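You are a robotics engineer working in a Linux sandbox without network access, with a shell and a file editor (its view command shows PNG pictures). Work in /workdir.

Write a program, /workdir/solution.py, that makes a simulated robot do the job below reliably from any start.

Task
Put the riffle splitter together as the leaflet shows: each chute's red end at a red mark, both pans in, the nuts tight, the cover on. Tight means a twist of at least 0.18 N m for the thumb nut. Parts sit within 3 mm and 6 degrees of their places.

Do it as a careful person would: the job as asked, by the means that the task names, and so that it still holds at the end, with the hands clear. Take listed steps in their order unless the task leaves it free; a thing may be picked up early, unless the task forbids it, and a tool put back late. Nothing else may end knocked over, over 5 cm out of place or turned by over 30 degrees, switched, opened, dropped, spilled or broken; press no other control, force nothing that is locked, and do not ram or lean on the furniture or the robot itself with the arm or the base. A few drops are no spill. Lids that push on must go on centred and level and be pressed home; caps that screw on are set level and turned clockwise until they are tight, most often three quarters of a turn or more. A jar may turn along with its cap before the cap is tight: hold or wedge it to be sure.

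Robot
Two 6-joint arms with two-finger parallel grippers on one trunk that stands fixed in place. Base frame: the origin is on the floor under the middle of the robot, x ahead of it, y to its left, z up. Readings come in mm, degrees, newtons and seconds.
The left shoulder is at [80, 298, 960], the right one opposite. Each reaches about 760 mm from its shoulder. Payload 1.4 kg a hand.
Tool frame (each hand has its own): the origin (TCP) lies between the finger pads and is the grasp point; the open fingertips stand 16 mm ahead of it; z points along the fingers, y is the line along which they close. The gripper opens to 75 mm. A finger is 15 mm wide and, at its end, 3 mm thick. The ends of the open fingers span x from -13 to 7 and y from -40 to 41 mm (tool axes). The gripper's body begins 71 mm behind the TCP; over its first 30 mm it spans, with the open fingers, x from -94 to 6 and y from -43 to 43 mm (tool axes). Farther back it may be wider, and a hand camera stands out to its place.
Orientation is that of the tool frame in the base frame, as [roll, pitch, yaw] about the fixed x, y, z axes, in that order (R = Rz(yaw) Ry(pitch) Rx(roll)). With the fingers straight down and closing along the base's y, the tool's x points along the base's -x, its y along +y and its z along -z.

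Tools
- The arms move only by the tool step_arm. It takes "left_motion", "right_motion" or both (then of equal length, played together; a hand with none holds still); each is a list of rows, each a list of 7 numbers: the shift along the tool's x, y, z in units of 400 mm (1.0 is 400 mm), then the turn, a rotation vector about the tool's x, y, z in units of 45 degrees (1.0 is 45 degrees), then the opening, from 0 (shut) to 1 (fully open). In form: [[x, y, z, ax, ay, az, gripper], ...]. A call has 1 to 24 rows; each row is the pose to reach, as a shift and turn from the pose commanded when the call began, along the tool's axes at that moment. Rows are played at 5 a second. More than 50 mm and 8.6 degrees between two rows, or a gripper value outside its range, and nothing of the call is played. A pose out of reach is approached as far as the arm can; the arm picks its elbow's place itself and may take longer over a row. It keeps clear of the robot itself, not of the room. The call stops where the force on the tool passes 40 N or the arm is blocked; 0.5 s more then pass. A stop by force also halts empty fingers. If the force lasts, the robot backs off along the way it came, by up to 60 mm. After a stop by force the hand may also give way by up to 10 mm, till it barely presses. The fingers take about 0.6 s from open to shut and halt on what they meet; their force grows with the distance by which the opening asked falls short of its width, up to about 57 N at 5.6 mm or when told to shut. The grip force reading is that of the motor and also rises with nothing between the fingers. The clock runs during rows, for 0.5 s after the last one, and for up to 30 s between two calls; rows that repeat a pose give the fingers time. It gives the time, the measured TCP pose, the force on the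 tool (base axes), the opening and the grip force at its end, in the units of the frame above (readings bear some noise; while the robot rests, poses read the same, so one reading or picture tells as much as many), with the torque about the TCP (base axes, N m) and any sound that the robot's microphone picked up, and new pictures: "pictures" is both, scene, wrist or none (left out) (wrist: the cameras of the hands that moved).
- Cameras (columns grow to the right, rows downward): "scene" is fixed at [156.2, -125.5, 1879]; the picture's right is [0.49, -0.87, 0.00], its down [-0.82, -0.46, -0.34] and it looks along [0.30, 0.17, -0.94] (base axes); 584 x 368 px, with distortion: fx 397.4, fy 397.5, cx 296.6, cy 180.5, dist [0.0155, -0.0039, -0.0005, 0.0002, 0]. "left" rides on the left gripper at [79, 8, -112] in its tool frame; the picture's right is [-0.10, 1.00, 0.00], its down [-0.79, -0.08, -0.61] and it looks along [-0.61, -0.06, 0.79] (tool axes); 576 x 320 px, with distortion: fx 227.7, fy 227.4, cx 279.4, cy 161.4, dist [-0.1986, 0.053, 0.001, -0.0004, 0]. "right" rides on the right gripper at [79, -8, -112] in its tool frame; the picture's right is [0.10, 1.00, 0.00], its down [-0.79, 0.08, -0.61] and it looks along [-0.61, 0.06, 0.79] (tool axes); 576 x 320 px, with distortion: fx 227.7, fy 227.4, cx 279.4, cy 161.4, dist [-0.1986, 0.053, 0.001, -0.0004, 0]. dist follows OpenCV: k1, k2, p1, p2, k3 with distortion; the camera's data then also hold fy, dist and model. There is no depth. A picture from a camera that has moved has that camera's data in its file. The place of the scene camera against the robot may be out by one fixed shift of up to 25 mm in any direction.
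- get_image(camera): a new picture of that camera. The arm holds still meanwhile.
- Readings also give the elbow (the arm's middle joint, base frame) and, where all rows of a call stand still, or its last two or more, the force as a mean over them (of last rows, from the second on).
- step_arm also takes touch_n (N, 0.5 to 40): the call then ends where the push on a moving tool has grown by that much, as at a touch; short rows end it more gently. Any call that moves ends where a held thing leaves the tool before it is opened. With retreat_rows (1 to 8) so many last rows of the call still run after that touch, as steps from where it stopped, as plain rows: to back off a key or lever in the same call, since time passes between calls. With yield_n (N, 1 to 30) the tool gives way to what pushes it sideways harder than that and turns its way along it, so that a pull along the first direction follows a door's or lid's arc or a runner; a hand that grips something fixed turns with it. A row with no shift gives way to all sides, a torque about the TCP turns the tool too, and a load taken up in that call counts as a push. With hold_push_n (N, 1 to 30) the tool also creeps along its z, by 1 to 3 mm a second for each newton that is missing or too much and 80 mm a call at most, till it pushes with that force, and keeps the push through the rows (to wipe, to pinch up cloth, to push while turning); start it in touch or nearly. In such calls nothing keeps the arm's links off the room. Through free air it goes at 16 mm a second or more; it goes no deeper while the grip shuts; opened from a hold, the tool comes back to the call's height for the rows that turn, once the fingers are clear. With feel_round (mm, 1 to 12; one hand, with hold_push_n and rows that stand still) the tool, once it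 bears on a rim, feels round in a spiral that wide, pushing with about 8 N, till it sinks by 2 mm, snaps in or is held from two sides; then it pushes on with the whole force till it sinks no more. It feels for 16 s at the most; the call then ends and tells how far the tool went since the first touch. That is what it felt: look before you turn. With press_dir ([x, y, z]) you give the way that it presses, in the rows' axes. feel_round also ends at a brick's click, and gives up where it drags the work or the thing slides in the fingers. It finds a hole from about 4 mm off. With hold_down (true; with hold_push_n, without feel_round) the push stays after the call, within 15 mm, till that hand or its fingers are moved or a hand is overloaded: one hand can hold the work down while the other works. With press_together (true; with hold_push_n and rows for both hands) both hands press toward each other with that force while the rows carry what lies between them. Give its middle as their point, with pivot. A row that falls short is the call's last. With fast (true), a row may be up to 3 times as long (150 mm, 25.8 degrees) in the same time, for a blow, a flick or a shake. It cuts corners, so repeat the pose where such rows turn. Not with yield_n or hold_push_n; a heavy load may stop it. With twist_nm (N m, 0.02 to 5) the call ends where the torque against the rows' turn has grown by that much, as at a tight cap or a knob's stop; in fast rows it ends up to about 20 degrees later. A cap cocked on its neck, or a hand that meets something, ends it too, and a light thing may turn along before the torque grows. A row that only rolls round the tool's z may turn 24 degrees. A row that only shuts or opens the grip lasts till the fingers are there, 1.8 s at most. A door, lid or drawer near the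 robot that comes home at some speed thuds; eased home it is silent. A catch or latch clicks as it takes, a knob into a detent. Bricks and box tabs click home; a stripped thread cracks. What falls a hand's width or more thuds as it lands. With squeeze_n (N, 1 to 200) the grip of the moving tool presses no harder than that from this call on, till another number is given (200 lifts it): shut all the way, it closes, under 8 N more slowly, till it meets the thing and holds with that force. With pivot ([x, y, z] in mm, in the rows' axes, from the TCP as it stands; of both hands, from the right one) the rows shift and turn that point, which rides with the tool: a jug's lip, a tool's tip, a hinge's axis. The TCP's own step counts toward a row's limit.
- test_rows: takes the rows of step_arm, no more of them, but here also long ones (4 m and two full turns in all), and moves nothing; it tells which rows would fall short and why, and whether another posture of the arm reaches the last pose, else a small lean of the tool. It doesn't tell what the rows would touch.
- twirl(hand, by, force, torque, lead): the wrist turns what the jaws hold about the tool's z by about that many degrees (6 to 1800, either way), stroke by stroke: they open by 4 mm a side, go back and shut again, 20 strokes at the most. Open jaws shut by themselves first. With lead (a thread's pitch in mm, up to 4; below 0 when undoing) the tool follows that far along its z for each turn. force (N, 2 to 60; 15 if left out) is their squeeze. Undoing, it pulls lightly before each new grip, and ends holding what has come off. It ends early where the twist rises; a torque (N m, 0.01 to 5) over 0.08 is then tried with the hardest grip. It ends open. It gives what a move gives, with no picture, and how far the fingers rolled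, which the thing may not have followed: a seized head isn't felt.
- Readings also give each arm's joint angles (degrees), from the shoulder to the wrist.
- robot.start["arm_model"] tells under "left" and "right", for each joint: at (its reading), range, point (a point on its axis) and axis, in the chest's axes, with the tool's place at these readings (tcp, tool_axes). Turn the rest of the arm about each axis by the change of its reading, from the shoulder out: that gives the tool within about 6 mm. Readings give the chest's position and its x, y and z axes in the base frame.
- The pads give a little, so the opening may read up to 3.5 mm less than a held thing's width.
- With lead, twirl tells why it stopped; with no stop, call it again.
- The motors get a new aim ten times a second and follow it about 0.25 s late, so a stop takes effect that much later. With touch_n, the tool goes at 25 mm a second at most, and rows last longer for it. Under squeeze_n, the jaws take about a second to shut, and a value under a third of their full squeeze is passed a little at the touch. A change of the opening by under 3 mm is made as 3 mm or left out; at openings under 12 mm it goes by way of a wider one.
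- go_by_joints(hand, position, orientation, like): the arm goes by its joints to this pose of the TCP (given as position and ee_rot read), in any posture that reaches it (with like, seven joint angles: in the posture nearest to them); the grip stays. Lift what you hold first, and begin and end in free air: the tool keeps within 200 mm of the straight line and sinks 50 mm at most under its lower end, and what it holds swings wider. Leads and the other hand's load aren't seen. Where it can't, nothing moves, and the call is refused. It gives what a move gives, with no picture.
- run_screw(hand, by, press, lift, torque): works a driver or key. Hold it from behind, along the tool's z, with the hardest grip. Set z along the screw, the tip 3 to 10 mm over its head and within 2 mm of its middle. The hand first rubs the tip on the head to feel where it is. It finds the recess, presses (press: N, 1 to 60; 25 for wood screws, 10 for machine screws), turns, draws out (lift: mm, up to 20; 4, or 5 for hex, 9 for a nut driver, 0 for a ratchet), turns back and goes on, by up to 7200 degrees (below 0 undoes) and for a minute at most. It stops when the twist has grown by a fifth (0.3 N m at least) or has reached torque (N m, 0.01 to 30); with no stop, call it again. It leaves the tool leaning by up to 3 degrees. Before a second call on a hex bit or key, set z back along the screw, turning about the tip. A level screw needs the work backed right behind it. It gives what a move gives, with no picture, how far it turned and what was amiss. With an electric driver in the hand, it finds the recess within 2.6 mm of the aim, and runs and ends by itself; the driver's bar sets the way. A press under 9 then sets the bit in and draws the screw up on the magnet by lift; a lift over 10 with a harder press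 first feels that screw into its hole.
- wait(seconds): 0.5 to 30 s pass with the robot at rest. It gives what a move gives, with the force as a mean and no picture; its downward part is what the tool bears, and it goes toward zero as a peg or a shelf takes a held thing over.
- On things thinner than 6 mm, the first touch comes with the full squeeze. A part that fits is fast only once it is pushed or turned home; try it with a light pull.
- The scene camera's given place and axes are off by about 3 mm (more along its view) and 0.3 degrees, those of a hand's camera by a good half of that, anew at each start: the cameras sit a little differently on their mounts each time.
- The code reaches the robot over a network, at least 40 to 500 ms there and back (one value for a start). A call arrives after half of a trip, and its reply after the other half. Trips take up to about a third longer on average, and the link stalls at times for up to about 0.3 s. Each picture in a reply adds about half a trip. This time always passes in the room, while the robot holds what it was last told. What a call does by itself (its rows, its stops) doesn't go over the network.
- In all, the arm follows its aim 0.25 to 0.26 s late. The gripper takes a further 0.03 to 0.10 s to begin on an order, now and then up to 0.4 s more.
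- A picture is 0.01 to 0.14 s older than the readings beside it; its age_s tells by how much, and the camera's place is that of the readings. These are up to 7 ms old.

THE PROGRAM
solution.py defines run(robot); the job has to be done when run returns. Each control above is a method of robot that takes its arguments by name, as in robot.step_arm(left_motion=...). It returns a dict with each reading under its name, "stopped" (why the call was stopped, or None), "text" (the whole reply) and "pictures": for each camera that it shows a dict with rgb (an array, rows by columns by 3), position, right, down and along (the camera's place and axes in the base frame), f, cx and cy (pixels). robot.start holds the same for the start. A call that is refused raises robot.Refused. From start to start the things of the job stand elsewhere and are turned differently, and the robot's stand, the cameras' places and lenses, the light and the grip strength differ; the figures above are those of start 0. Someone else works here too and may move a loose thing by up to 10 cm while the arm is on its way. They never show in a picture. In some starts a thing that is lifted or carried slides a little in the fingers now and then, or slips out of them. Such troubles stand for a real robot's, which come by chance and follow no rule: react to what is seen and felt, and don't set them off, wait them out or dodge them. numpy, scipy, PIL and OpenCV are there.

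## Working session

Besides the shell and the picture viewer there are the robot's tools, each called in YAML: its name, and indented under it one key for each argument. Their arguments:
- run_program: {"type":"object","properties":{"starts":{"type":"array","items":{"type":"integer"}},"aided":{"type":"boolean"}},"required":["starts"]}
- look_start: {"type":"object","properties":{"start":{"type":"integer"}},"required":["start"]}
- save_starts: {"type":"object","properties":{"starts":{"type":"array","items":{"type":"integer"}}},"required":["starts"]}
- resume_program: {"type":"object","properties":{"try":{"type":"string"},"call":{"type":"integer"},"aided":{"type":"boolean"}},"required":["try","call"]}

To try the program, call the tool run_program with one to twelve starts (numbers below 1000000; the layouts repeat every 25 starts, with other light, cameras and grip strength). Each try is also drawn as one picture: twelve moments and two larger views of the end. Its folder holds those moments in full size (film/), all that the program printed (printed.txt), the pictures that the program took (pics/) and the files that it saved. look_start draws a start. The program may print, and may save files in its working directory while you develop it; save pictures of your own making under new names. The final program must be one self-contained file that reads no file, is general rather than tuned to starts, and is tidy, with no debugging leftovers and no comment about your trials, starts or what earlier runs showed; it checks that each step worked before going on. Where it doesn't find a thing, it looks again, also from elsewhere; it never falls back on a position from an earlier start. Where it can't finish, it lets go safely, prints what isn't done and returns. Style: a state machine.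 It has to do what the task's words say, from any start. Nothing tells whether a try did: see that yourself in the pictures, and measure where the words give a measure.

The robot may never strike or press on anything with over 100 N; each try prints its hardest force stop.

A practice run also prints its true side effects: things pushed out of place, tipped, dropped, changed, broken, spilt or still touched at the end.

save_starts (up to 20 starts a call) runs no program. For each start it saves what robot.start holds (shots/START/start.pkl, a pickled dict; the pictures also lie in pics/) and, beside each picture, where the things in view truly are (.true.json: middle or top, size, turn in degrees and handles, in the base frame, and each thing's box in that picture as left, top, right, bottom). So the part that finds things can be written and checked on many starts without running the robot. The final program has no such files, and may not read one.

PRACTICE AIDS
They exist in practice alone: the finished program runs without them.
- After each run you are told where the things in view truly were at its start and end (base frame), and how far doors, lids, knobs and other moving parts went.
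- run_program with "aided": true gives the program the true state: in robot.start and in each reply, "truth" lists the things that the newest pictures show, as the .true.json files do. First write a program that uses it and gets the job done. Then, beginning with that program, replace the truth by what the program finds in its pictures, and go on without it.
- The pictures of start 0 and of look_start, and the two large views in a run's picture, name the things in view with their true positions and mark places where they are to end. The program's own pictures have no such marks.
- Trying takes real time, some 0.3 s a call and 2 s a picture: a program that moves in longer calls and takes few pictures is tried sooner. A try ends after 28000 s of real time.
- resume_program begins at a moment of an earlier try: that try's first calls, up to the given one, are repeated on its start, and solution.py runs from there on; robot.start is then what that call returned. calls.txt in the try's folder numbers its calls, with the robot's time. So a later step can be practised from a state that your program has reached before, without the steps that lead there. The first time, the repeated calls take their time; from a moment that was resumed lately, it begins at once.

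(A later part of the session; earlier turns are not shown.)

```bash
cd /workdir; wc -l src/*.py; cat ed.py; cat sol_dev.py; cat src/f_belief.py src/f_find.py
```

```text
   115 src/a_geo.py
   155 src/b_shape.py
   152 src/c_parts.py
    54 src/d_kin.py
   100 src/e_view.py
   279 src/f_belief.py
   209 src/f_find.py
    62 src/g_grips.py
   346 src/h_arm.py
   262 src/i_plan.py
   197 src/j_eyes.py
   295 src/k_hands.py
    93 src/l_nuts.py
   229 src/m_job.py
  2548 total
def sub(f,a,b,n=1):
    f='/workdir/src/'+f+'.py'; s=open(f).read(); assert s.count(a)>=1,(f,a); assert n!=1 or s.count(a)==1,(f,a,s.count(a)); open(f,'w').write(s.replace(a,b))
def between(f,a,b,new):
    f='/workdir/src/'+f+'.py'; s=open(f).read(); i=s.index(a); j=s.index(b,i) if b else len(s); open(f,'w').write(s[:i]+new+s[j:])
exec(open('/workdir/dev.py').read()); exec(open('/workdir/devlog.py').read())
def run(robot):
    robot=ROB[0]=Logged(robot); J=Job(robot)
    try: J.run()
    except Capped: note('CAPPED'); print('capped at',robot.n)
    except Exception:
        import traceback; note('CRASH',traceback.format_exc()); print('CRASH')
    dump_state(J)
# ---------------------------------------------------------------- what is known, and how well
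# One Kalman filter holds the bench's height, each arm's hidden errors and the pose of each part.
# Its coordinates are those of the base frame, but with z = 0 on the bench top.

BENCH_HEIGHT = 740.0                  # first guess
OFFSETS, DRIFT, MOUNT = slice(0, 6), slice(6, 12), slice(12, 18)
DRIFT_SIGMA = np.array([.2, .25, .3, .3, .3, .3])
BACKLASH = np.array([.15, .05, .05, .05, .11, .11])
BLOOM = 1.0                           # pixels by which a black outline may seem wider or narrower all round


class Limb:
    """The hidden errors of one arm and its camera."""

    def __init__(self, belief, sign, mount):
        self.belief, self.sign, self.given_mount = belief, sign, mount
        self.errors = np.zeros(18)
        self.index = belief.grow(spread(*[2.5] * 6, *DRIFT_SIGMA, 1.3, 1.3, 2.8, .2, .2, .2))
        self.q, self.slack = np.zeros(6), np.zeros(6)
        belief.limbs.append(self)

    def read(self, q, heading):
        """Takes in new joint readings, reached in the directions of heading."""
        keep = np.exp(-np.linalg.norm(q - self.q) / 30)
        self.slack = np.clip(self.slack - heading * np.abs(q - self.q), -BACKLASH, BACKLASH)
        self.q = q
        self.errors[DRIFT] *= keep
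        self.belief.loosen(self.index[DRIFT], spread(*DRIFT_SIGMA) * (1 - keep ** 2), keep)

    def hidden(self):
        """True joint angles less their readings."""
        return self.errors[OFFSETS] + self.errors[DRIFT] + self.slack

    def mount(self):
        return self.given_mount @ shift(*self.errors[MOUNT][:3]) @ turn(self.errors[MOUNT][3:])

    def where(self, q=None):
        return shift(z=-self.belief.height) @ chain(self.sign, (self.q if q is None else q) + self.hidden())[0]

    def joints(self, pose):
        """The readings at which the tool truly has this pose."""
        return joints_for(self.sign, shift(z=self.belief.height) @ pose) - self.hidden()

    def placed(self):
        """The tool's pose, and its twist for each entry of the state."""
        T, axes, points = chain(self.sign, self.q + self.hidden())
        rates = np.zeros((6, len(self.belief.cov)))
        rates[2, 0] = -1
        rates[:, self.index[OFFSETS]] = rates[:, self.index[DRIFT]] = twists(axes, points - self.belief.height * EZ)
        return shift(z=-self.belief.height) @ T, rates

    def camera(self):
        T, rates = self.placed()
        T = T @ self.mount()
        rates[:, self.index[MOUNT]] = body_twists(T)
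        return T, rates


def image_normals(view, local, points, tangents, outs):
    """Pixels of edge points, their outward normals in the picture, and how squarely each edge is seen."""
    seen = apply(local, points)
    pixels = view.project(seen)
    along = view.project(seen + tangents @ local[:3, :3].T) - pixels
    normals = unit(along[:, ::-1] * [1, -1])
    outward = np.sum((view.project(seen + outs @ local[:3, :3].T) - pixels) * normals, 1)
    return pixels, np.where(outward[:, None] < 0, -normals, normals), np.linalg.norm(along, axis=1) * seen[:, 2] / view.lens[0, 0]


class Part:
    """A part with its pose on its holder: the bench (None), a limb or another part."""
    masked = True

    def __init__(self, belief, kind, pose, cov, holder=None):
        self.belief, self.kind = belief, kind
        self.shape = SHAPES.get('toppled' if kind == 'chute' and tilt_of(pose) > 45 else kind)
        self.holder, self.pose = holder, pose
        self.index = belief.grow(cov) if cov is not None else None
        self.match = self.shown = 0
        self.seat = self.source = None
        self.votes = np.zeros(4)                    # for each corner of a toppled chute, that it is the red one

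    def where(self):
        return self.holder.where() @ self.pose if self.holder else self.pose

    def placed(self):
        T, rates = self.holder.placed() if self.holder else (np.eye(4), np.zeros((6, len(self.belief.cov))))
        T = T @ self.pose
        if self.index is not None:
            rates[:, self.index] = body_twists(T)
        return T, rates

    def put(self, holder, where, cov):
        self.holder, self.pose = holder, inv(holder.where()) @ where if holder else where
        self.belief.loosen(self.index, cov, 0)

    def unsettle(self, cov):
        """Adds doubt that is given at the tool for a held part, and else at the part's middle along the bench's axes."""
        pose = self.where()
        place = self.holder.where() if isinstance(self.holder, Limb) else shift(*apply(pose, self.shape.middle))
        self.belief.loosen(self.index, about(inv(pose) @ place, cov))

    def edges(self, view, camera):
        """The edge points that the camera sees: their places on the part, normals in the picture and kinds."""
        local = inv(camera) @ self.where()
        eye = inv(local)[:3, 3]
        points, tangents, outs, materials, kinds = self.shape.outline(eye, np.clip(np.linalg.norm(eye) / 40, 3, 9))
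        pixels, normals, square = image_normals(view, local, points, tangents, outs)
        keep = (apply(local, points)[:, 2] > 30) & view.open_at(pixels) & (square > 0.2)
        keep &= apply(self.where(), points)[:, 2] > self.shape.foot
        points, pixels, normals, materials, kinds = (a[keep] for a in (points, pixels, normals, materials, kinds))
        if not len(points):
            return points, normals, kinds
        seen = apply(local, points)
        rays = np.vstack([unit(seen), view.rays(pixels + 2.2 * normals), view.rays(pixels - 1.2 * normals)])
        depth, material = (a.reshape(3, -1) for a in self.belief.cast(camera, rays, self.belief.parts))
        far, border = np.linalg.norm(seen, axis=1), kinds < 0
        kinds = np.where(border, np.where(materials == BLACK, DARK, self.shape.border), kinds)
        plain = (material[1] != materials) & (material[2] == materials) & ((kinds == DARK) | (BLUENESS[material[1]] > 0))
        keep = (depth[0] > far - 3) & (depth[1] > far - 12) & (plain | ~border)
        flip = (kinds == HUE) & (BLUENESS[materials] < BLUENESS[material[1]])
        return points[keep], np.where(flip[:, None], -normals, normals)[keep], kinds[keep]

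    def support(self, view, camera):
        """For each colour that the part brings into the picture, the share of its pixels that do show it."""
        seen = apply(inv(camera) @ self.where(), self.shape.skin)
        pixels = view.project(seen[seen[:, 2] > 0.5 * np.linalg.norm(seen, axis=1)]).clip(0, view.size)
        if len(pixels) < len(seen) / 3:
            return {}
        pixels = np.stack(np.meshgrid(*np.linspace(pixels.min(0), pixels.max(0), 44).T), -1)
        shown, area = view.material_at(pixels).ravel(), np.prod(pixels[1, 1] - pixels[0, 0])
        rays, others = view.rays(pixels), [part for part in self.belief.parts if part is not self]
        (behind, plain), (depth, own) = (self.belief.cast(camera, rays, parts) for parts in (others, [self]))
        counts = (depth < behind) & (shown != NOTHING) & (plain != NOTHING) & (COLOUR[own] != COLOUR[plain])
        chosen = {colour: counts & (COLOUR[own] == colour) for colour in (BLUE, STEEL, RED)}
        return {colour: float(np.mean(COLOUR[shown[these]] == colour)) for colour, these in chosen.items()
                if these.sum() * area > (14 if colour == RED else 60)}


class Fingers(Part):
    """The open fingers' outline, which tells how the camera sits on the hand."""
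    masked = False

    def __init__(self, limb, width):
        super().__init__(limb.belief, 'fingers', np.eye(4), None, limb)
        lines = (((6, 2.9, 12), (6, 6.65, -9), 1), ((6, 9.2, -17), (6, 17.9, -38), 1), ((-15.2, 0, 8), (-36.6, 0, -25), -1))
        self.lines = np.array([[(point + width / 2 * EY) * flip, unit(np.subtract(b, a)) * flip, out * EY * flip]
                               for a, b, out in lines for point in np.linspace(a, b, 9) for flip in (1, np.array([1, -1, 1]))])

    def edges(self, view, camera):
        normals = image_normals(view, inv(camera) @ self.where(), *self.lines.transpose(1, 0, 2))[1]
        return self.lines[:, 0], normals, np.full(len(normals), DARK)


class Belief:
    def __init__(self, height):
        self.height, self.cov = height, spread(20)
        self.limbs, self.parts, self.walls, self.unknown = [], [], [], []

    def grow(self, cov):
        old = len(self.cov)
        self.cov = block_diag(self.cov, cov)
        return np.arange(old, len(self.cov))

    def loosen(self, index, cov, keep=1.0):
        self.cov[index] *= keep
        self.cov[:, index] *= keep
        self.cov[np.ix_(index, index)] += cov

    def add(self, kind, pose, cov):
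        self.parts.append(Part(self, kind, pose, cov))
        return self.parts[-1]

    def save(self):
        return (self.height, [limb.errors.copy() for limb in self.limbs], [(part, part.pose) for part in self.parts],
                self.cov.copy())

    def restore(self, saved, change=None):
        self.height, self.cov, self.parts = saved[0], saved[3].copy(), [part for part, _ in saved[2]]
        change = np.zeros(len(self.cov)) if change is None else change
        self.height += change[0]
        for limb, errors in zip(self.limbs, saved[1]):
            limb.errors = errors + change[limb.index]
        for part, pose in saved[2]:
            part.pose = pose @ shift(*change[part.index[:3]]) @ turn(change[part.index[3:]])

    def cast(self, camera, rays, parts):
        """Depth and material along rays of the camera, with these parts on the bench."""
        down = -rays @ camera[2, :3]
        depth = np.where(down > 0.05, camera[2, 3] / np.maximum(down, 0.05) + 2, np.inf)
        material = np.where(down > 0.05, BENCH, NOTHING)
        for shape, pose in self.walls + [(part.shape, part.where()) for part in parts]:
            local = inv(camera) @ pose
            near = np.flatnonzero(np.linalg.norm(np.cross(rays, apply(local, shape.middle)), axis=1) < shape.radius)
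            if len(near):
                d, m = shape.cast(inv(local)[:3, 3], rays[near] @ local[:3, :3])
                front = d < depth[near]
                depth[near[front]], material[near[front]] = d[front], m[front]
        return depth, material

    @staticmethod
    def rows(view, camera, part, points, normals):
        """Where points of a part fall in the picture, and how their shifts along normals depend on the state."""
        pose, rates = part.placed()
        world = apply(pose, points)
        seen = apply(inv(camera[0]), world)
        pull = np.einsum('ni,nij->nj', normals, view.slopes(seen)) @ camera[0][:3, :3].T
        return view.project(seen), np.c_[pull, np.cross(world, pull) * np.radians(1)], rates - camera[1]

    def align(self, view, limb, frame):
        """Brings the frame's blue roughly onto the blue of a picture, from farther off than its edges would be found."""
        pixels = np.stack(np.meshgrid(*[np.arange(0., size, 4) for size in view.size]), -1)
        blue = cv2.copyMakeBorder(np.float32([0, 1, -1, -1, -1, 0])[view.material_at(pixels)], *[25] * 4, cv2.BORDER_CONSTANT)
        for _ in range(2):
            camera = limb.camera()
            drawn = self.cast(camera[0], view.rays(pixels), [frame])[1].reshape(pixels.shape[:2]) == BLUE
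            scores = cv2.matchTemplate(blue, drawn.astype(np.float32), cv2.TM_CCORR)
            miss = 4.0 * (np.array(cv2.minMaxLoc(scores)[3]) - 25)
            _, rows, rates = self.rows(view, camera, frame, np.tile([-30, 0, 20], (2, 1)), np.eye(2))
            rows = rows @ rates
            gain = self.cov @ rows.T @ np.linalg.inv(rows @ self.cov @ rows.T + spread(2, 2))
            self.restore(self.save(), gain @ miss)

    def leap(self, view, limb, parts):
        """Tries a grid of the three changes of state that move the picture most; gives the best and the doubt left."""
        camera, rates, fits = limb.camera(), [], []
        for part in parts:
            points, normals, kinds = part.edges(view, camera[0])
            if len(points) >= 4:
                pixels, rows, twist = self.rows(view, camera, part, points, normals)
                rates.append(rows @ twist)
                fits.append(view.responses(pixels, normals, kinds, 22, part.masked)[1])
        if sum(map(len, rates)) < 12:
            return np.zeros(len(self.cov)), self.cov
        rates, fits = np.vstack(rates), gaussian_filter1d(np.sqrt(np.vstack(fits).clip(0, 0.4)), 1.5, axis=1)
        power, patterns = (a[..., -3:] for a in np.linalg.eigh(rates @ self.cov @ rates.T))
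        ways = self.cov @ rates.T @ patterns / np.sqrt(power)
        moves = rates @ ways
        counts = np.clip(np.percentile(np.abs(moves), 85, axis=0) * 3.6, 1, 14).astype(int)
        grid = corners_of(*[np.linspace(-4, 4, 2 * count + 1) for count in counts])
        at = (2 * grid @ moves.T + fits.shape[1] / 2).astype(int).clip(0, fits.shape[1] - 1)
        scores = fits[np.arange(len(fits)), at].sum(1) - 0.05 * np.sqrt(len(fits)) * np.sum(grid ** 2, axis=1)
        return ways @ grid[scores.argmax()], self.cov - ways * (1 - (0.9 / counts) ** 2) @ ways.T

    def observe(self, view, limb, parts, rounds=4):
        """Fits the state to the edges of these parts in one picture; each part notes how well it matched."""
        saved, prior = self.save(), self.cov.copy()
        change, rough = self.leap(view, limb, parts)
        self.restore(saved, change)
        cov = rough
        for step in range(rounds):
            found, camera = [], limb.camera()
            for part in parts:
                points, normals, kinds = part.edges(view, camera[0])
                part.shown, part.match = len(points), 0.0
                if len(points) < 4:
                    continue
                pixels, rows, rates = self.rows(view, camera, part, points, normals)
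                wide, tight = (np.sqrt(np.sum(rows @ (rates @ c @ rates.T) * rows, 1).clip(0)) for c in (rough, cov))
                sigma = np.maximum(np.minimum(wide, 14) * 0.5 ** step, 2 * tight.clip(0.5, 7))
                offset, strength = view.find_edges(pixels, normals, kinds, sigma, part.masked)
                weight = np.clip(strength / 0.25, 0, 1) ** 2 * (strength > 0.06)
                part.match = float(np.mean((strength > 0.08) & (np.abs(offset) < 1.5)))
                found.append((part, points, normals, pixels + offset[:, None] * normals, weight, sigma, kinds == DARK))
            for _ in range(3):
                info, drive, camera = np.zeros_like(prior), np.zeros(len(prior)), limb.camera()
                for part, points, normals, goals, weight, sigma, dark in found:
                    pixels, rows, rates = self.rows(view, camera, part, points, normals)
                    miss = np.sum((goals - pixels) * normals, 1)
                    w = weight / (1 + (miss / (0.8 * sigma)) ** 2) ** 2 / (1.0 + (0.5 * sigma) ** 2)
                    weighted = rows.T * w - np.outer(rows.T @ (w * dark), w * dark) / (w @ dark + BLOOM ** -2)
                    info += rates.T @ (weighted @ rows) @ rates
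                    drive += rates.T @ (weighted @ miss)
                cov = np.linalg.solve(np.eye(len(prior)) + prior @ info, prior)
                change = cov @ (drive + info @ change)
                self.restore(saved, change)
        self.cov = (cov + cov.T) / 2
        return found




# ---------------------------------------------------------------- finding things
# Pictures are laid onto a grid on the bench top. A part shows there by the outline of its top.

CELL, CORNER, CELLS = 2.0, np.array([100.0, -850.0]), (425, 850)
GROUND = np.c_[np.indices(CELLS).reshape(2, -1).T * CELL + CORNER, np.zeros(np.prod(CELLS))]
ON_BENCH, TUMBLED = spread(2.5, 2.5, .1, .1, .1, 3), spread(3, 3, 1.5, 2.5, 2.5, 4)
GREY_SHARE = dict(chute=0.33, nut=0.68, pan=0.88, hopper=0.85, cover=0.92)     # of a part's pixels, at the least
RED_SHARE = 0.42
DOUBTFUL = dict(chute=0.3, nut=0.3, pan=0.72, hopper=0.4, cover=0.55)          # shares of a part's edge points that match

# A way to rest: the part's pose under the middle of its top, that top's outline and height, the materials
# that may show at the point anchor of the top, and the turns to try. Points in a plane are complex numbers.
Rest = namedtuple('Rest', 'pose outline height materials anchor yaws')


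def oblong(x, y):
    """Points on a rectangle, and the doubled angles of their normals."""
    t, u = (np.linspace(-0.85, 0.85, int(np.clip(size / 4, 2, 8))) for size in (x, y))
    return np.r_[t * x + 1j * y, t * x - 1j * y, 1j * u * y + x, 1j * u * y - x], np.repeat([-1, 1], [2 * len(t), 2 * len(u)])


def circle(radius):
    ring = np.exp(2j * np.pi * np.arange(16) / 16)
    return radius * ring, ring ** 2


def lying(kind, turned, step=5):
    """The rest of a box-like part that has been turned over."""
    corners = apply(turned, [SHAPES[kind].low, SHAPES[kind].high])
    x, y, z = np.abs(corners[1] - corners[0]) / 2
    return Rest(shift(*(z * EZ - corners.mean(0))) @ turned, oblong(x, y), 2 * z, (STEEL, BLACK), 0, np.arange(0, 360, step))


HALF_TURN = np.arange(-90, 90, 2.5)
UPRIGHT = dict(chute=Rest(SAME, oblong(25.5, 6.5), 50, (RED,), 22, np.arange(0, 360, 5)),
               pan=Rest(SAME, oblong(29, 86.4), 42, (STEEL, BLACK), 0, HALF_TURN),
               hopper=Rest(SAME, oblong(45, 93), 46, (STEEL, BLACK), 45, np.arange(0, 360, 2.5)),
               cover=Rest(SAME, oblong(47, 95), 9.5, (STEEL, BLACK), 0, HALF_TURN),
               nut=Rest(SAME, circle(13), 14, (BLACK,), 0, [0]))
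TOPPLED = dict(chute=[lying('chute', turned) for turned in (rx(90), ry(90), ry(-90))],
               pan=[lying('pan', turned, 2.5) for turned in (ry(90), rx(180))], hopper=[], cover=[], nut=[])


class Overview:
    """A picture as seen from straight above: the material in each cell, and the direction of its edges."""

    def __init__(self, view, camera):
        self.eye = camera[:3, 3]
        seen = apply(inv(camera), GROUND)
        far = np.linalg.norm(seen, axis=1)
        pixels = view.project(seen).clip(-9, 1e4).reshape(*CELLS, 2)
        steep = (seen[:, 2] > 0.5 * far) & (self.eye[2] > 0.42 * far)
        self.materials = view.material_at(pixels) * (steep.reshape(CELLS) & view.open_at(pixels))
        colours = np.log(view.sample(cv2.GaussianBlur(view.rgb, (0, 0), 0.6), pixels) + 8)
        slope = sum(way * cv2.Sobel(colours, -1, *order, scale=1 / 8) for way, order in ((1, (0, 1)), (1j, (1, 0))))
        field = np.mean(slope * slope, axis=2) * (self.materials != NOTHING)
        field /= np.abs(field) + 0.03 ** 2
        self.field = cv2.GaussianBlur(field.real, (0, 0), 0.7) + 1j * cv2.GaussianBlur(field.imag, (0, 0), 0.7)

    def outlines(self, rest, cells, level):
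        """Poses of a part that has its anchor in one of these cells, best outline first, each with its score."""
        scale = self.eye[2] / (self.eye[2] - rest.height - level)
        points, normals = rest.outline
        scores = []
        for spin in np.exp(1j * np.radians(rest.yaws)):
            offsets = (points - rest.anchor) * spin * scale / CELL
            offsets = (offsets.real.round() * CELLS[1] + offsets.imag.round()).astype(int)
            found = self.field.take(cells[:, None] + offsets, mode='clip') * np.conj(normals * spin ** 2).astype(np.complex64)
            scores.append((found.real - 0.5 * np.abs(found.imag)).clip(-0.1).mean(1))
        scores, places = np.array(scores), self.eye[:2] + (GROUND[cells, :2] - self.eye[:2]) / scale
        while scores.size and scores.max() > (0.3 if len(rest.yaws) > 1 else 0.42):
            i, j = np.unravel_index(scores.argmax(), scores.shape)
            yield scores[i, j], flat(*places[j], level, rest.yaws[i]) @ shift(-rest.anchor) @ rest.pose
            scores[np.ix_(np.abs(wrap(np.array(rest.yaws) - rest.yaws[i])) < 12, np.linalg.norm(places - places[j], axis=1) < 12)] = 0


def largest_patch(mask, closing):
    """Centre, half sizes and turn of the rectangle round the largest patch of cells; the turn is within 45 degrees."""
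    mask = cv2.morphologyEx(mask.astype(np.uint8), cv2.MORPH_OPEN, np.ones((3, 3)))
    count, labels, stats, _ = cv2.connectedComponentsWithStats(cv2.morphologyEx(mask, cv2.MORPH_CLOSE, np.ones((closing, closing))))
    if count < 2:
        return None
    points = GROUND[labels.ravel() == 1 + stats[1:, cv2.CC_STAT_AREA].argmax(), :2]
    centre, size, angle = cv2.minAreaRect(points.astype(np.float32))
    yaw = wrap(angle, 90)
    return flat(*centre, 0, yaw), np.array(size if abs(wrap(angle - yaw, 180)) < 45 else size[::-1]) / 2


class Bench:
    """The bench top as far as it has been seen; walls are taken to stand behind it and at its right end."""

    def __init__(self):
        self.seen, self.bare = np.zeros(CELLS), np.zeros(CELLS)
        self.pose, self.half = SAME, np.zeros(2)

    def add(self, overview):
        self.seen += overview.materials != NOTHING
        self.bare += overview.materials == BENCH
        self.pose, self.half = largest_patch(self.bare > 0.4 * self.seen, 9) or (self.pose, self.half)

    def inside(self, points):
        """How far each point lies from the nearest edge."""
        return (self.half - np.abs(apply(inv(self.pose), points)[..., :2])).min(-1)

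    def walls(self):
        s, (x, y) = Shape(5000), self.half
        s.box((x, x + 200), (-y - 200, y + 900), (0, 900), NOTHING, False)
        s.box((-x - 900, x), (-y - 200, -y), (0, 900), NOTHING, False)
        return s, self.pose

    def leaflet(self, frame):
        """The leaflet, whose foot hides the bench behind the frame."""
        xs, ys = np.linspace(5, 100, 14), np.linspace(-200, 200, 28)
        outside, inside = (np.vstack([corners_of(-k * np.array([3, 9]), ys, (0,)),
                                      corners_of(xs, np.outer((1, -1), 211 + k * np.array([3, 9])).ravel(), (0,))]) for k in (1, -1))
        points, signs = np.vstack([outside, inside]), np.repeat([1, -1], len(inside))
        places = apply(frame, corners_of(np.arange(100, 260, 2), np.arange(-150, 150, 4), (0,)))
        best = []
        for yaw in yaw_of(self.pose) + np.arange(-9, 9.1, 1.5):
            cells = (((places[:, None] + apply(rz(yaw), points))[..., :2] - CORNER) / CELL).round().astype(int)
            scores = (self.bare > 0).take(cells @ (CELLS[1], 1), mode='clip') @ signs
            best.append((scores.max(), *places[scores.argmax()], yaw))
        return SHAPES['leaflet'], flat(*max(best)[1:])


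def backing(part, view, camera):
    """For each colour of a part that is in view, its support as a multiple of what is convincing."""
    return {colour: share / (RED_SHARE if colour == RED else GREY_SHARE[part.kind])
            for colour, share in part.support(view, camera).items()}


def plausible(part, view, camera):
    shares = backing(part, view, camera)
    return min(shares.values(), default=0) > 0.6 and (RED in shares or part.shape is not SHAPES['chute'])


def tell_corner(chute, view, camera):
    """Turns a toppled chute so that its red corner is where red has shown, or else where the cameras have not seen."""
    poses = [chute.pose @ shift(z=25) @ ry(90 * quarter) @ shift(z=-25) for quarter in range(4)]
    around = corners_of(np.arange(13, 32, 2), (-6, 0, 6), np.arange(38, 57, 2))
    for quarter, chute.pose in enumerate(poses):
        if RED in chute.support(view, camera):
            red = view.material_at(view.project(apply(inv(camera) @ chute.pose, around))[None]) == RED
            chute.votes[quarter] += 1 if red.mean() > 0.04 else -0.3
    best = chute.votes.argmax()
    chute.pose, chute.votes = poses[best], np.roll(chute.votes, -best)
    if best:
        chute.put(None, chute.pose, 0)
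        chute.unsettle(TUMBLED / 4)


def openness(belief, view, camera, pose):
    """Over 1 if a chute at pose shows an open top, by its thin rims or by an uneven look; None if that top is not in view."""
    points, normals, kinds = Part(belief, 'chute', pose, None).edges(view, camera)
    rims, local = kinds == RIDGE, inv(camera) @ pose
    if rims.sum() < 12:
        return None
    tries = (view.project(apply(local, points[rims] + y * EY)) for y in (-2, -1, 0, 1, 2))
    shown = max(np.mean(view.find_edges(pixels, normals[rims], kinds[rims], np.ones(len(pixels)), True)[1] > 0.08) for pixels in tries)
    inside = view.project(apply(local, corners_of(np.linspace(-21, 15, 19), np.linspace(-4, 4, 5), (50,))))
    dark, bright = np.percentile(view.sample(view.light, inside[view.open_at(inside)][None]).mean(-1) + 5, (6, 94))
    return shown / 0.8 + np.log(bright / dark) / 1.2


def guesses(belief, bench, camera, overview, rest, level):
    """Scored poses for a part that rests in this way on something level, where nothing known accounts for the picture."""
    lattice = np.zeros(CELLS, bool)
    step = len(rest.materials)
    lattice[::step, ::step] = True
    fitting = np.isin(overview.materials, rest.materials)
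    hidden = (overview.materials == NOTHING) & (cv2.dilate(fitting.astype(np.uint8), np.ones((31, 31))) > 0)
    cells = np.flatnonzero(lattice & (fitting | hidden & (np.abs(rest.outline[0]).max() > 60)))
    scale = 1 - (rest.height + level) / overview.eye[2]
    cells = cells[bench.inside(overview.eye + (GROUND[cells] - overview.eye) * scale) > -10]
    expected = belief.cast(camera, unit(apply(inv(camera), GROUND[cells])), belief.parts)[1]
    return overview.outlines(rest, cells[~np.isin(expected, rest.materials)], level)


def prove(belief, view, limb, kind, pose, cov, least):
    """Adds and returns a part near pose, if its edges match at least that well and its colours do not speak against it."""
    saved = belief.save()
    part = belief.add(kind, pose, cov)
    belief.observe(view, limb, [part])
    shares = backing(part, view, limb.camera()[0])
    note('try', kind, pose[:3, 3].round(), part.shown, round(part.match, 2), round(least, 2), np.array(list(shares.values())), round(tilt_of(pose)))  # DEV
    if kind == 'chute' and RED not in shares:           # a toppled chute may turn its red away, and then has to show all the better
        borne_out = part.shape is SHAPES['toppled'] and part.shown >= 20 and part.match > 0.68 and shares.get(STEEL, 0) > 1.5
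    else:
        borne_out = part.shown >= 10 and min(shares.values(), default=2) > 1
    if borne_out and part.match > least:
        return part
    belief.restore(saved)


def detect(belief, bench, view, limb, overview, kind, rests, level=0.0):
    """Adds the parts of a kind that the picture shows and that are not yet known; returns them."""
    camera, added = limb.camera()[0], []
    options = [(*guess, rest) for rest in rests
               for guess in islice(guesses(belief, bench, camera, overview, rest, level), 6 * COUNTS[kind] + 4)]
    for score, pose, rest in sorted(options, key=lambda option: -option[0]):
        others = belief.walls[1:] + [(part.shape, part.where()) for part in belief.parts]
        if sum(part.kind == kind for part in belief.parts) == COUNTS[kind]:
            break
        if clearance([(SHAPES[kind], shift(z=1) @ pose)], others, 0) > -3 and plausible(Part(belief, kind, pose, None), view, camera):
            doubt = about(inv(rest.pose), ON_BENCH if rest is UPRIGHT[kind] else TUMBLED)
            added.append(prove(belief, view, limb, kind, pose, doubt, max(0.4, 0.9 - score, DOUBTFUL[kind])))
    return list(filter(None, added))
```

```bash
cd /workdir; cat src/j_eyes.py src/m_job.py
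```

```text
# ---------------------------------------------------------------- looking about

RESTING = spread(.5, .5, .05, .05, .05, .5)
FRAME_VIEWS = (((-126, 90, 175), -15, 8), ((-82, 114, 150), -45, 16), ((-118, -10, 130), 0, 16))     # aim, yaw, lean
SECOND_LOOKS = ((0, 8), (-40, 20), (40, 20), (-60, 30))                                               # yaw, lean
SIDE_VIEWS = (((-130, 240), 0, 0), ((170, 330), 0, 24), ((-60, 390), 15, 0), ((30, 420), 30, 8), ((90, 220), -30, 16),
              ((-130, 400), 0, 0), ((-120, 60), -30, 0), ((200, 430), 15, 32), ((100, 60), -30, 24))


def slab(height):
    s = Shape(5000)
    s.box((0, 1200), (-1000, 1000), (-1, height), NOTHING, False)
    return s, SAME


class Eyes:
    """Keeps the belief in step with what the cameras show."""

    def __init__(self, robot):
        self.robot, self.belief, self.bench = robot, Belief(BENCH_HEIGHT), Bench()
        self.arms = [Arm(robot, self.belief, side) for side in ('left', 'right')]
        self.frame, self.label_votes, self.losses = None, 0.0, Counter()
        self.unchecked, self.lost = [], []          # parts let go on the frame; parts that are not where they were

    def parts(self, kind):
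        return [part for part in self.belief.parts if part.kind == kind]

    def missing(self):
        return [kind for kind, count in COUNTS.items() if len(self.parts(kind)) < count]

    def use(self, arm):
        """Clears the way for this arm."""
        for other in self.arms:
            if other is not arm:
                other.park()

    def wary(self, unknown):
        """While things are unknown the hands keep well above the bench."""
        self.belief.unknown = [slab(60)] * unknown

    def chart(self, arm, view):
        self.bench.add(Overview(view, arm.camera()[0]))
        self.belief.walls = [self.bench.walls(), self.bench.leaflet(self.frame.pose)]

    def look(self, arm):
        view = arm.view()
        found = self.belief.observe(view, arm, self.belief.parts)
        snap(self.belief, view, arm, found, sys._getframe(1).f_code.co_name)  # DEV
        return view

    def look_at(self, arm, point, yaw, lean, distance):
        arm.travel(arm.viewpoint(point, yaw, lean, distance), 0, look=True)
        return self.look(arm)

    def look_at_frame(self, arm, aim, yaw, lean):
        arm.travel(arm.viewpoint(self.frame.pose[:3, 3] + np.multiply(aim, (1, arm.sign, 1)), yaw * arm.sign, lean, 40), 0, look=True)

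    def viewpoints(self, arm, part, view):
        """Poses from which to look at a part on the frame, those that show most of it first."""
        aim = part.where()[:3, 3] + (0, 0.6 * arm.sign * part.shape.high[1], part.shape.high[2])
        poses = (arm.viewpoint(aim, yaw * arm.sign, lean, 60) for yaw, lean in SECOND_LOOKS)
        return sorted({pose.tobytes(): pose for pose in poses}.values(), key=lambda pose: -len(part.edges(view, pose @ arm.mount())[0]))

    def refit(self, part, view, arm, doubt, enough, others=()):
        """Fits a part that matches badly anew, from farther off and from other poses; keeps what is clearly better."""
        start = self.belief.save()
        best, least, few = (start, part.match, part.shown), max(part.match + 0.4 * (1 - enough), 0.45), 0.6 * part.shown
        for pose in [part.pose, *others] if part.match < enough and part.shown >= 8 else ():
            self.belief.restore(start)
            part.pose = pose
            part.unsettle(doubt)
            self.belief.observe(view, arm, [part], 6)
            note('  refit', part.kind, best[2], best[1], part.shown, part.match)  # DEV
            if part.match > least and part.shown > few:
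                best, least = (self.belief.save(), part.match, part.shown), part.match + 0.05
        self.belief.restore(best[0])
        part.match, part.shown = best[1:]

    def lose(self, part, arm):
        note('LOST', part.kind, part.where()[:3, 3])  # DEV
        self.lost.append((arm, part.kind, part.where()))
        self.losses[part.kind] += 1
        self.belief.parts.remove(part)

    def fallen(self, kind, pose):
        """Where a part ends if it falls straight down from pose."""
        others = [(part.shape, part.where()) for part in self.belief.parts if not isinstance(part.holder, Limb)]
        while (room := clearance([(SHAPES[kind], pose)], others)) > 1.5:
            pose = shift(z=-room) @ pose
        return pose

    def retrieve(self, arm, kind, pose, seats):
        """Looks for a part round the pose where it was lost: on the bench, in the seats below, and on what lies below."""
        below = self.fallen(kind, pose)
        seats = [self.frame.where() @ seat for seat in seats]
        options = sorted((seat for seat in seats if np.linalg.norm((seat - pose)[:2, 3]) < 20),
                         key=lambda seat: np.linalg.norm(gap(pose, seat)))[:2] + [below] * bool(below[2, 3] > 5)
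        self.use(arm)
        for yaw, lean in SECOND_LOOKS[:3]:
            if kind not in self.missing():
                break
            view = self.look_at(arm, below[:3, 3], yaw, lean, 130)
            self.review(arm, view, toppled=True)
            for option in options:
                part = kind in self.missing() and prove(self.belief, view, arm, kind, option, spread(3, 3, 6, 4, 4, 3), 0.5)
                if part:
                    part.put(self.frame, part.pose, spread(1.5, 1.5, 2, 2, 2, 1.5))
                    self.unchecked.append(part)

    def review(self, arm, view, toppled=False):
        """Looks for the missing parts in a picture, and anew for those that it does not bear out."""
        camera, doubtful = arm.camera()[0], {}
        for part in [part for part in self.belief.parts if part.holder is None and part.kind in COUNTS]:
            if part.shape is SHAPES['toppled'] and part.match > 0.3:
                tell_corner(part, view, camera)
            shares = np.minimum(list(backing(part, view, camera).values()), 1)
            near = np.linalg.norm(part.pose[:3, 3] - camera[:3, 3]) < 400
            if len(shares) and (near or shares.max() < 0.5) and (shares.min() < 1 or part.shown > 18 and part.match < DOUBTFUL[part.kind]):
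                doubtful[part] = shares.mean()
        self.belief.parts = [part for part in self.belief.parts if part not in doubtful]
        overview = Overview(view, camera) if self.missing() else None
        for rests in ({kind: [rest] for kind, rest in UPRIGHT.items()}, TOPPLED)[:1 + toppled]:
            for kind in self.missing():
                for part in detect(self.belief, self.bench, view, arm, overview, kind, rests[kind]):
                    note('found', kind, part.pose[:3, 3].round(), round(yaw_of(part.pose)), round(tilt_of(part.pose)))  # DEV
                    part.unsettle(RESTING)
                    if kind == 'chute' and (toppled or self.losses[kind]):
                        part.shape = SHAPES['toppled']
                        tell_corner(part, view, camera)
        for part, share in doubtful.items():
            note('doubt', part.kind, part.pose[:2, 3], part.shown, part.match, share)  # DEV
            twin = next((new for new in self.parts(part.kind) if np.abs(gap(part.pose, new.where())).max() < 5), None)
            others = [(other.shape, other.where()) for other in self.belief.parts]
            if twin:
                self.belief.parts[self.belief.parts.index(twin)] = part
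                part.pose, part.index, part.match = twin.pose, twin.index, twin.match
            elif share > 0.55 and part.kind in self.missing() and clearance([(part.shape, shift(z=3) @ part.pose)], others, 0) > -3:
                self.belief.parts.append(part)
            else:  # DEV
                note('GONE')  # DEV

    def spot_frame(self):
        """Finds the frame's blue plate roughly, from above or else from a hand."""
        for camera in ('scene', 'scene', 'left', 'right'):
            picture = self.robot.get_image(camera=camera)['pictures'][camera]
            arm = next((arm for arm in self.arms if arm.side == camera), None)
            view = View(picture, arm.mount(), arm.width) if arm else View(picture)
            patch = largest_patch(Overview(view, shift(z=-self.belief.height - PLATE_TOP) @ camera_pose(picture)).materials == BLUE, 7)
            if patch and np.all(np.abs(patch[1] - (100, 150)) < (30, 45)):
                return self.belief.add('frame', patch[0], spread(20, 20, .05, .05, .05, 3))
            self.use(None)
        raise Trouble('the frame is not to be seen')

    def fix_frame(self, arm):
        """Looks at the frame from three sides, which also tells the arm's hidden errors."""
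        self.use(arm)
        for aim in FRAME_VIEWS:
            self.look_at_frame(arm, *aim)
            view, saved = arm.view(), self.belief.save()
            self.belief.align(view, arm, self.frame)
            found = self.belief.observe(view, arm, self.belief.parts, 8)
            snap(self.belief, view, arm, found, 'fix')  # DEV
            if self.frame.match < 0.5:
                self.belief.restore(saved)
                continue
            if arm is self.arms[1]:
                self.chart(arm, view)
            label = view.project(apply(inv(arm.camera()[0]) @ self.frame.pose, corners_of((-80, -72, -64), (104, 112, 120), (PLATE_TOP,))))
            self.label_votes += np.float32([0, -1, 1, 0, 0, 0])[view.material_at(label[None])].sum()
            arm.fixed = True
        if not arm.fixed:
            raise Trouble('the %s camera does not make out the frame' % arm.side)

    def sweep(self, arm, views, least=0, toppled=False):
        """Looks over an arm's side of the bench, at least from so many places, until nothing is missing."""
        for count, (aim, yaw, lean) in enumerate(views):
            if count >= least and not self.missing():
                break
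            self.use(arm)
            view = self.look_at(arm, self.frame.pose[:3, 3] + (aim[0], aim[1] * arm.sign, 0), yaw * arm.sign, lean, 150)
            if least:
                self.chart(arm, view)
            self.review(arm, view, toppled)

    def survey(self):
        self.wary(True)
        for arm in self.arms:
            if not arm.fixed and arm.width > 70:
                self.belief.observe(arm.view(), arm, [Fingers(arm, arm.width)])
        self.frame = self.frame or self.spot_frame()
        for arm in self.arms:
            self.fix_frame(arm)
        for arm in self.arms[::-1]:
            self.sweep(arm, SIDE_VIEWS[:3], 3)
        self.wary(False)


# ---------------------------------------------------------------- the job as a state machine

State = Enum('State', 'SURVEY SEARCH CHOOSE TAKE SET_DOWN FIT PUSH CHECK TIGHTEN INSPECT RECOVER FINISH')
MOST_TROUBLES = 30
CONVINCING = dict(chute=(8, .33), pan=(30, .75), hopper=(8, .5), nut=(8, .4), cover=(20, .68))     # edge points, share that matches
PAN_STOPS = ((1, 0), *product((1, -1), (20, 45, PAN_SHORT)))                                       # where a pan may stick on its way in


class Job(Hands):
    """Each state is a method that does one step and returns the next state."""

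    def __init__(self, robot):
        super().__init__(robot)
        self.steps, self.move, self.short_pan, self.inspected = [], None, None, True
        self.tight, self.failures, self.troubles = set(), Counter(), []

    def run(self):
        state = State.SURVEY
        while state:
            note('==', state.name)  # DEV
            dump_job(self, state)  # DEV
            try:
                state = getattr(self, 'do_' + state.name.lower())()
            except (Trouble, self.robot.Refused) as trouble:
                note('TROUBLE', trouble)  # DEV
                self.troubles.append(str(trouble))
                state = State.RECOVER if len(self.troubles) < MOST_TROUBLES else State.FINISH

    # -- the state of the work

    def occupant(self, seat):
        return next((part for part in self.belief.parts if part.seat is seat), None)

    def open_seats(self):
        """The empty seats of the first step that is not complete."""
        return next(filter(None, ([seat for seat in step if not self.occupant(seat)] for step in self.steps)), [])

    def slack_nuts(self):
        return [nut for nut in self.parts('nut') if nut.seat and nut not in self.tight]

    def places(self, kind, part=None):
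        """The poses in the seats of a kind that hold no other part, each with its seat."""
        return [(seat, pose) for step in self.steps for seat in step if seat.kind == kind and self.occupant(seat) in (None, part)
                for pose in seat.poses]

    def nearest(self, part):
        """The seat that a part on the frame is nearest to, its pose there, and the way from that to the part."""
        return min(((seat, pose, gap(pose, part.pose)) for seat, pose in self.places(part.kind, part)),
                   key=lambda option: np.linalg.norm(option[2]))

    def in_place(self, part):
        seat, pose, offset = self.nearest(part)
        note('  seat', seat.name, offset.round(1), part.shown, part.match, round(lift(part.shape, part.pose) - pose[2, 3], 1))  # DEV
        truth(self, part)  # DEV
        if part.kind == 'nut':
            return np.abs(offset[:2]).max() < 3 and offset[2] < 3.5
        if part.kind in ('pan', 'cover'):                       # once these are down, the rim round them holds them in place
            return np.all(np.abs(offset) < (4.5, 5, 3.5, 4, 5, 4)) and lift(part.shape, part.pose) < pose[2, 3] + 5
        return np.all(np.abs(offset) < (2.8 if self.failures[part] else 2.4, 3, 2.5, 4, 5, 4))

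    def short(self, part):
        """Whether this is a pan that has its front in its bay, but not yet its rear."""
        offset, front = np.abs(self.nearest(part)[2]), min(apply(part.pose, np.outer((1, -1), PAN_END * EY)), key=lambda end: end[2])
        return (part.kind == 'pan' and offset[0] < 6 and offset[1] > 2 and offset[2] > 2 and offset[3:].max() < 10
                and front[2] < RIM_TOP - 2 and front[1] * part.pose[1, 3] < 0)

    def settled(self, part):
        """Whether the last picture shows clearly that a part lies in a seat, or can be pushed into one."""
        shown, match = CONVINCING[part.kind]
        return part.shown >= shown and part.match > match and (self.in_place(part) or self.short(part))

    def last_arm(self):
        return min(self.arms, key=lambda arm: (arm.picture is None, arm.parked))

    def planner(self):
        return Planner(self.arms, self.frame, self.bench, self.failures)

    # -- the states

    def do_survey(self):
        self.survey()
        self.steps = self.steps or leaflet_steps(self.label_votes > 0)
        return State.SEARCH if self.missing() else State.CHOOSE

    def do_search(self):
        """Looks for missing parts: where one was lost, and then all over the bench."""
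        self.wary(True)
        while self.lost:
            arm, kind, pose = self.lost.pop()
            self.retrieve(arm, kind, pose, [pose for _, pose in self.places(kind)])
        for arm in sorted(self.arms, key=lambda arm: (arm.sign > 0) != bool({'chute', 'pan'} & set(self.missing()))):
            self.sweep(arm, SIDE_VIEWS[::-1], toppled=True)
        self.wary(False)
        note('missing', self.missing())  # DEV
        return State.CHOOSE

    def do_choose(self):
        seats, self.move = self.open_seats(), None
        if not any(arm.load() for arm in self.arms):
            if self.unchecked:
                return State.CHECK
            if any(self.failures['turn', nut] < 4 for nut in self.slack_nuts()):
                return State.TIGHTEN
            if not self.inspected and (not seats or seats[0].kind == 'hopper'):
                return State.INSPECT
        if not seats:
            return State.FINISH
        spare = self.steps[1] if seats[0] in self.steps[0] else []
        self.move = move = self.planner().next_move(seats, spare)
        if not move:
            self.troubles.append('no way to fill the seat of the %s' % seats[0].name)
            self.failures['plans'] += 1
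            self.unchecked = [part for part in self.belief.parts if part.holder is self.frame and not part.seat]
            return State.SEARCH if self.failures['plans'] < 4 else State.FINISH
        note('MOVE', move.part.kind, move.part.where()[:3, 3].round(), move.arm.side, 'to', move.seat.name if move.seat else move.goal[:2, 3].round(), 'cost', round(move.cost, 1), 'lean', round(np.degrees(np.arcsin(-move.grip.pose[2, 0]))), 'along', move.along)  # DEV
        return State.TAKE if not move.arm.load() else State.FIT if move.seat else State.SET_DOWN

    def do_take(self):
        self.failures['since the take'] = 0
        self.take(self.move.part, self.move.arm, self.move.grip)
        return State.FIT if self.move.seat else State.SET_DOWN

    def do_set_down(self):
        self.set_down(self.move)
        return State.CHOOSE

    def do_fit(self):
        getattr(self, 'fit_' + self.move.part.kind)(self.move)
        self.inspected = False
        return State.CHECK

    def do_check(self):
        """Looks, if need be from more sides, whether a part on the frame has come to rest in a seat."""
        part, arm = self.unchecked.pop(), self.last_arm()
        part.seat, view, goal = None, self.look(arm), self.nearest(part)[1]
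        others = [pan_pose(goal, end, y=along, slope=pan_slope(along)) for end, along in PAN_STOPS if part.kind == 'pan']
        if not self.settled(part):
            self.use(arm)
            for pose in self.viewpoints(arm, part, view)[:3]:
                arm.travel(pose, 0, look=True)
                part.unsettle(spread(1, 1, 2, 1, 1, 1))
                self.refit(part, self.look(arm), arm, spread(3, 3, 9, 5, 7, 3), CONVINCING[part.kind][1] + 0.1, others)
                if self.settled(part):
                    break
        if part.match < 0.2:
            self.lose(part, arm)
        elif self.in_place(part) and (part.kind not in ('pan', 'cover') or self.settled(part) or self.failures[part] > 1):
            part.seat = self.nearest(part)[0]
            return State.CHOOSE
        elif self.short(part) and self.failures['push', part] < 3:
            self.short_pan = part
            return State.PUSH
        self.failures[part] += 1
        del self.failures['push', part]
        raise Trouble('the %s is not in its seat' % part.kind)

    def do_push(self):
        pan = self.short_pan
        self.failures['push', pan] += 1
        goal, end = self.nearest(pan)[1], int(np.sign(pan.pose[1, 3]))
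        push = self.planner().pushes(pan, goal, end, abs(pan.pose[1, 3]))
        if not push:
            raise Trouble('there is no room to push the pan')
        note('push', push.arm.side, push.cost, push.place[:3, 3])  # DEV
        self.push_pan(pan, goal, end, push)
        return State.CHECK

    def do_tighten(self):
        nut = min(self.slack_nuts(), key=lambda nut: self.failures['turn', nut])
        self.failures['turn', nut] += 1
        try:
            Wrench(self, nut).tighten()
        except Trouble:
            self.unchecked.append(nut)
            raise
        self.tight.add(nut)
        return State.CHOOSE

    def do_inspect(self):
        """Looks once more at the parts that lie loose in their seats: before the hopper hides the chutes, and at the end."""
        self.inspected, arm = True, self.last_arm()
        kinds = ('pan', 'chute' if self.open_seats() else 'cover')
        parts = [part for part in self.belief.parts if part.seat and part.kind in kinds]
        for part in parts:
            self.belief.loosen(part.index, spread(.5, .5, 1, .5, .5, .5))
        self.use(arm)
        self.look_at_frame(arm, *FRAME_VIEWS[1])
        self.look(arm)
        self.unchecked += [part for part in parts if part.shown >= 20 and (part.match < DOUBTFUL[part.kind] / 2 or not self.in_place(part))]
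        return State.CHOOSE

    def do_recover(self):
        """Gets the hands clear after a trouble, and notes what has been dropped and what has failed."""
        move, self.move = self.move, None
        if move:
            self.failures.update([move.part, move.seat and move.seat.name, 'since the take'])
            self.failures[move.part, move.arm, id(move.arm.grip if move.arm.load() else move.grip)] += 2
            if self.failures[move.part] > 3 and move.part.holder is None and move.part in self.belief.parts:
                self.lose(move.part, move.arm)
        for arm in self.arms:
            if arm.load():
                arm.fingers(0)
                if not arm.gripping():
                    self.lose(arm.load(), arm)
            elif arm.opening < 1 < arm.width:
                arm.fingers(arm.width + RELEASE)
            if not arm.parked and clearance(arm.pieces(arm.where(), arm.width), arm.obstacles(), 12) < 12:
                arm.rise(HOVER)
        if not all(arm.fixed for arm in self.arms) or not self.steps:
            return State.SURVEY
        self.wary(False)
        return State.SEARCH if self.missing() and not any(arm.load() for arm in self.arms) else State.CHOOSE

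    def do_finish(self):
        """Puts down what is held, takes the hands clear and tells what is not done."""
        for arm in 3 * self.arms:
            with suppress(Trouble, self.robot.Refused):
                if arm.load() and arm.gripping():
                    self.set_down(self.planner().put_away(arm.load()))
                arm.park()
        undone = ['the %s is not in place' % seat.name for step in self.steps or leaflet_steps(True) for seat in step if not self.occupant(seat)]
        undone += ['the %s is not tight' % nut.seat.name for nut in self.slack_nuts()]
        print('Not done: %s. Last trouble: %s.' % ('; '.join(undone), self.troubles[-1]) if undone else 'The splitter is assembled.')


def run(robot):
    Job(robot).run()
```

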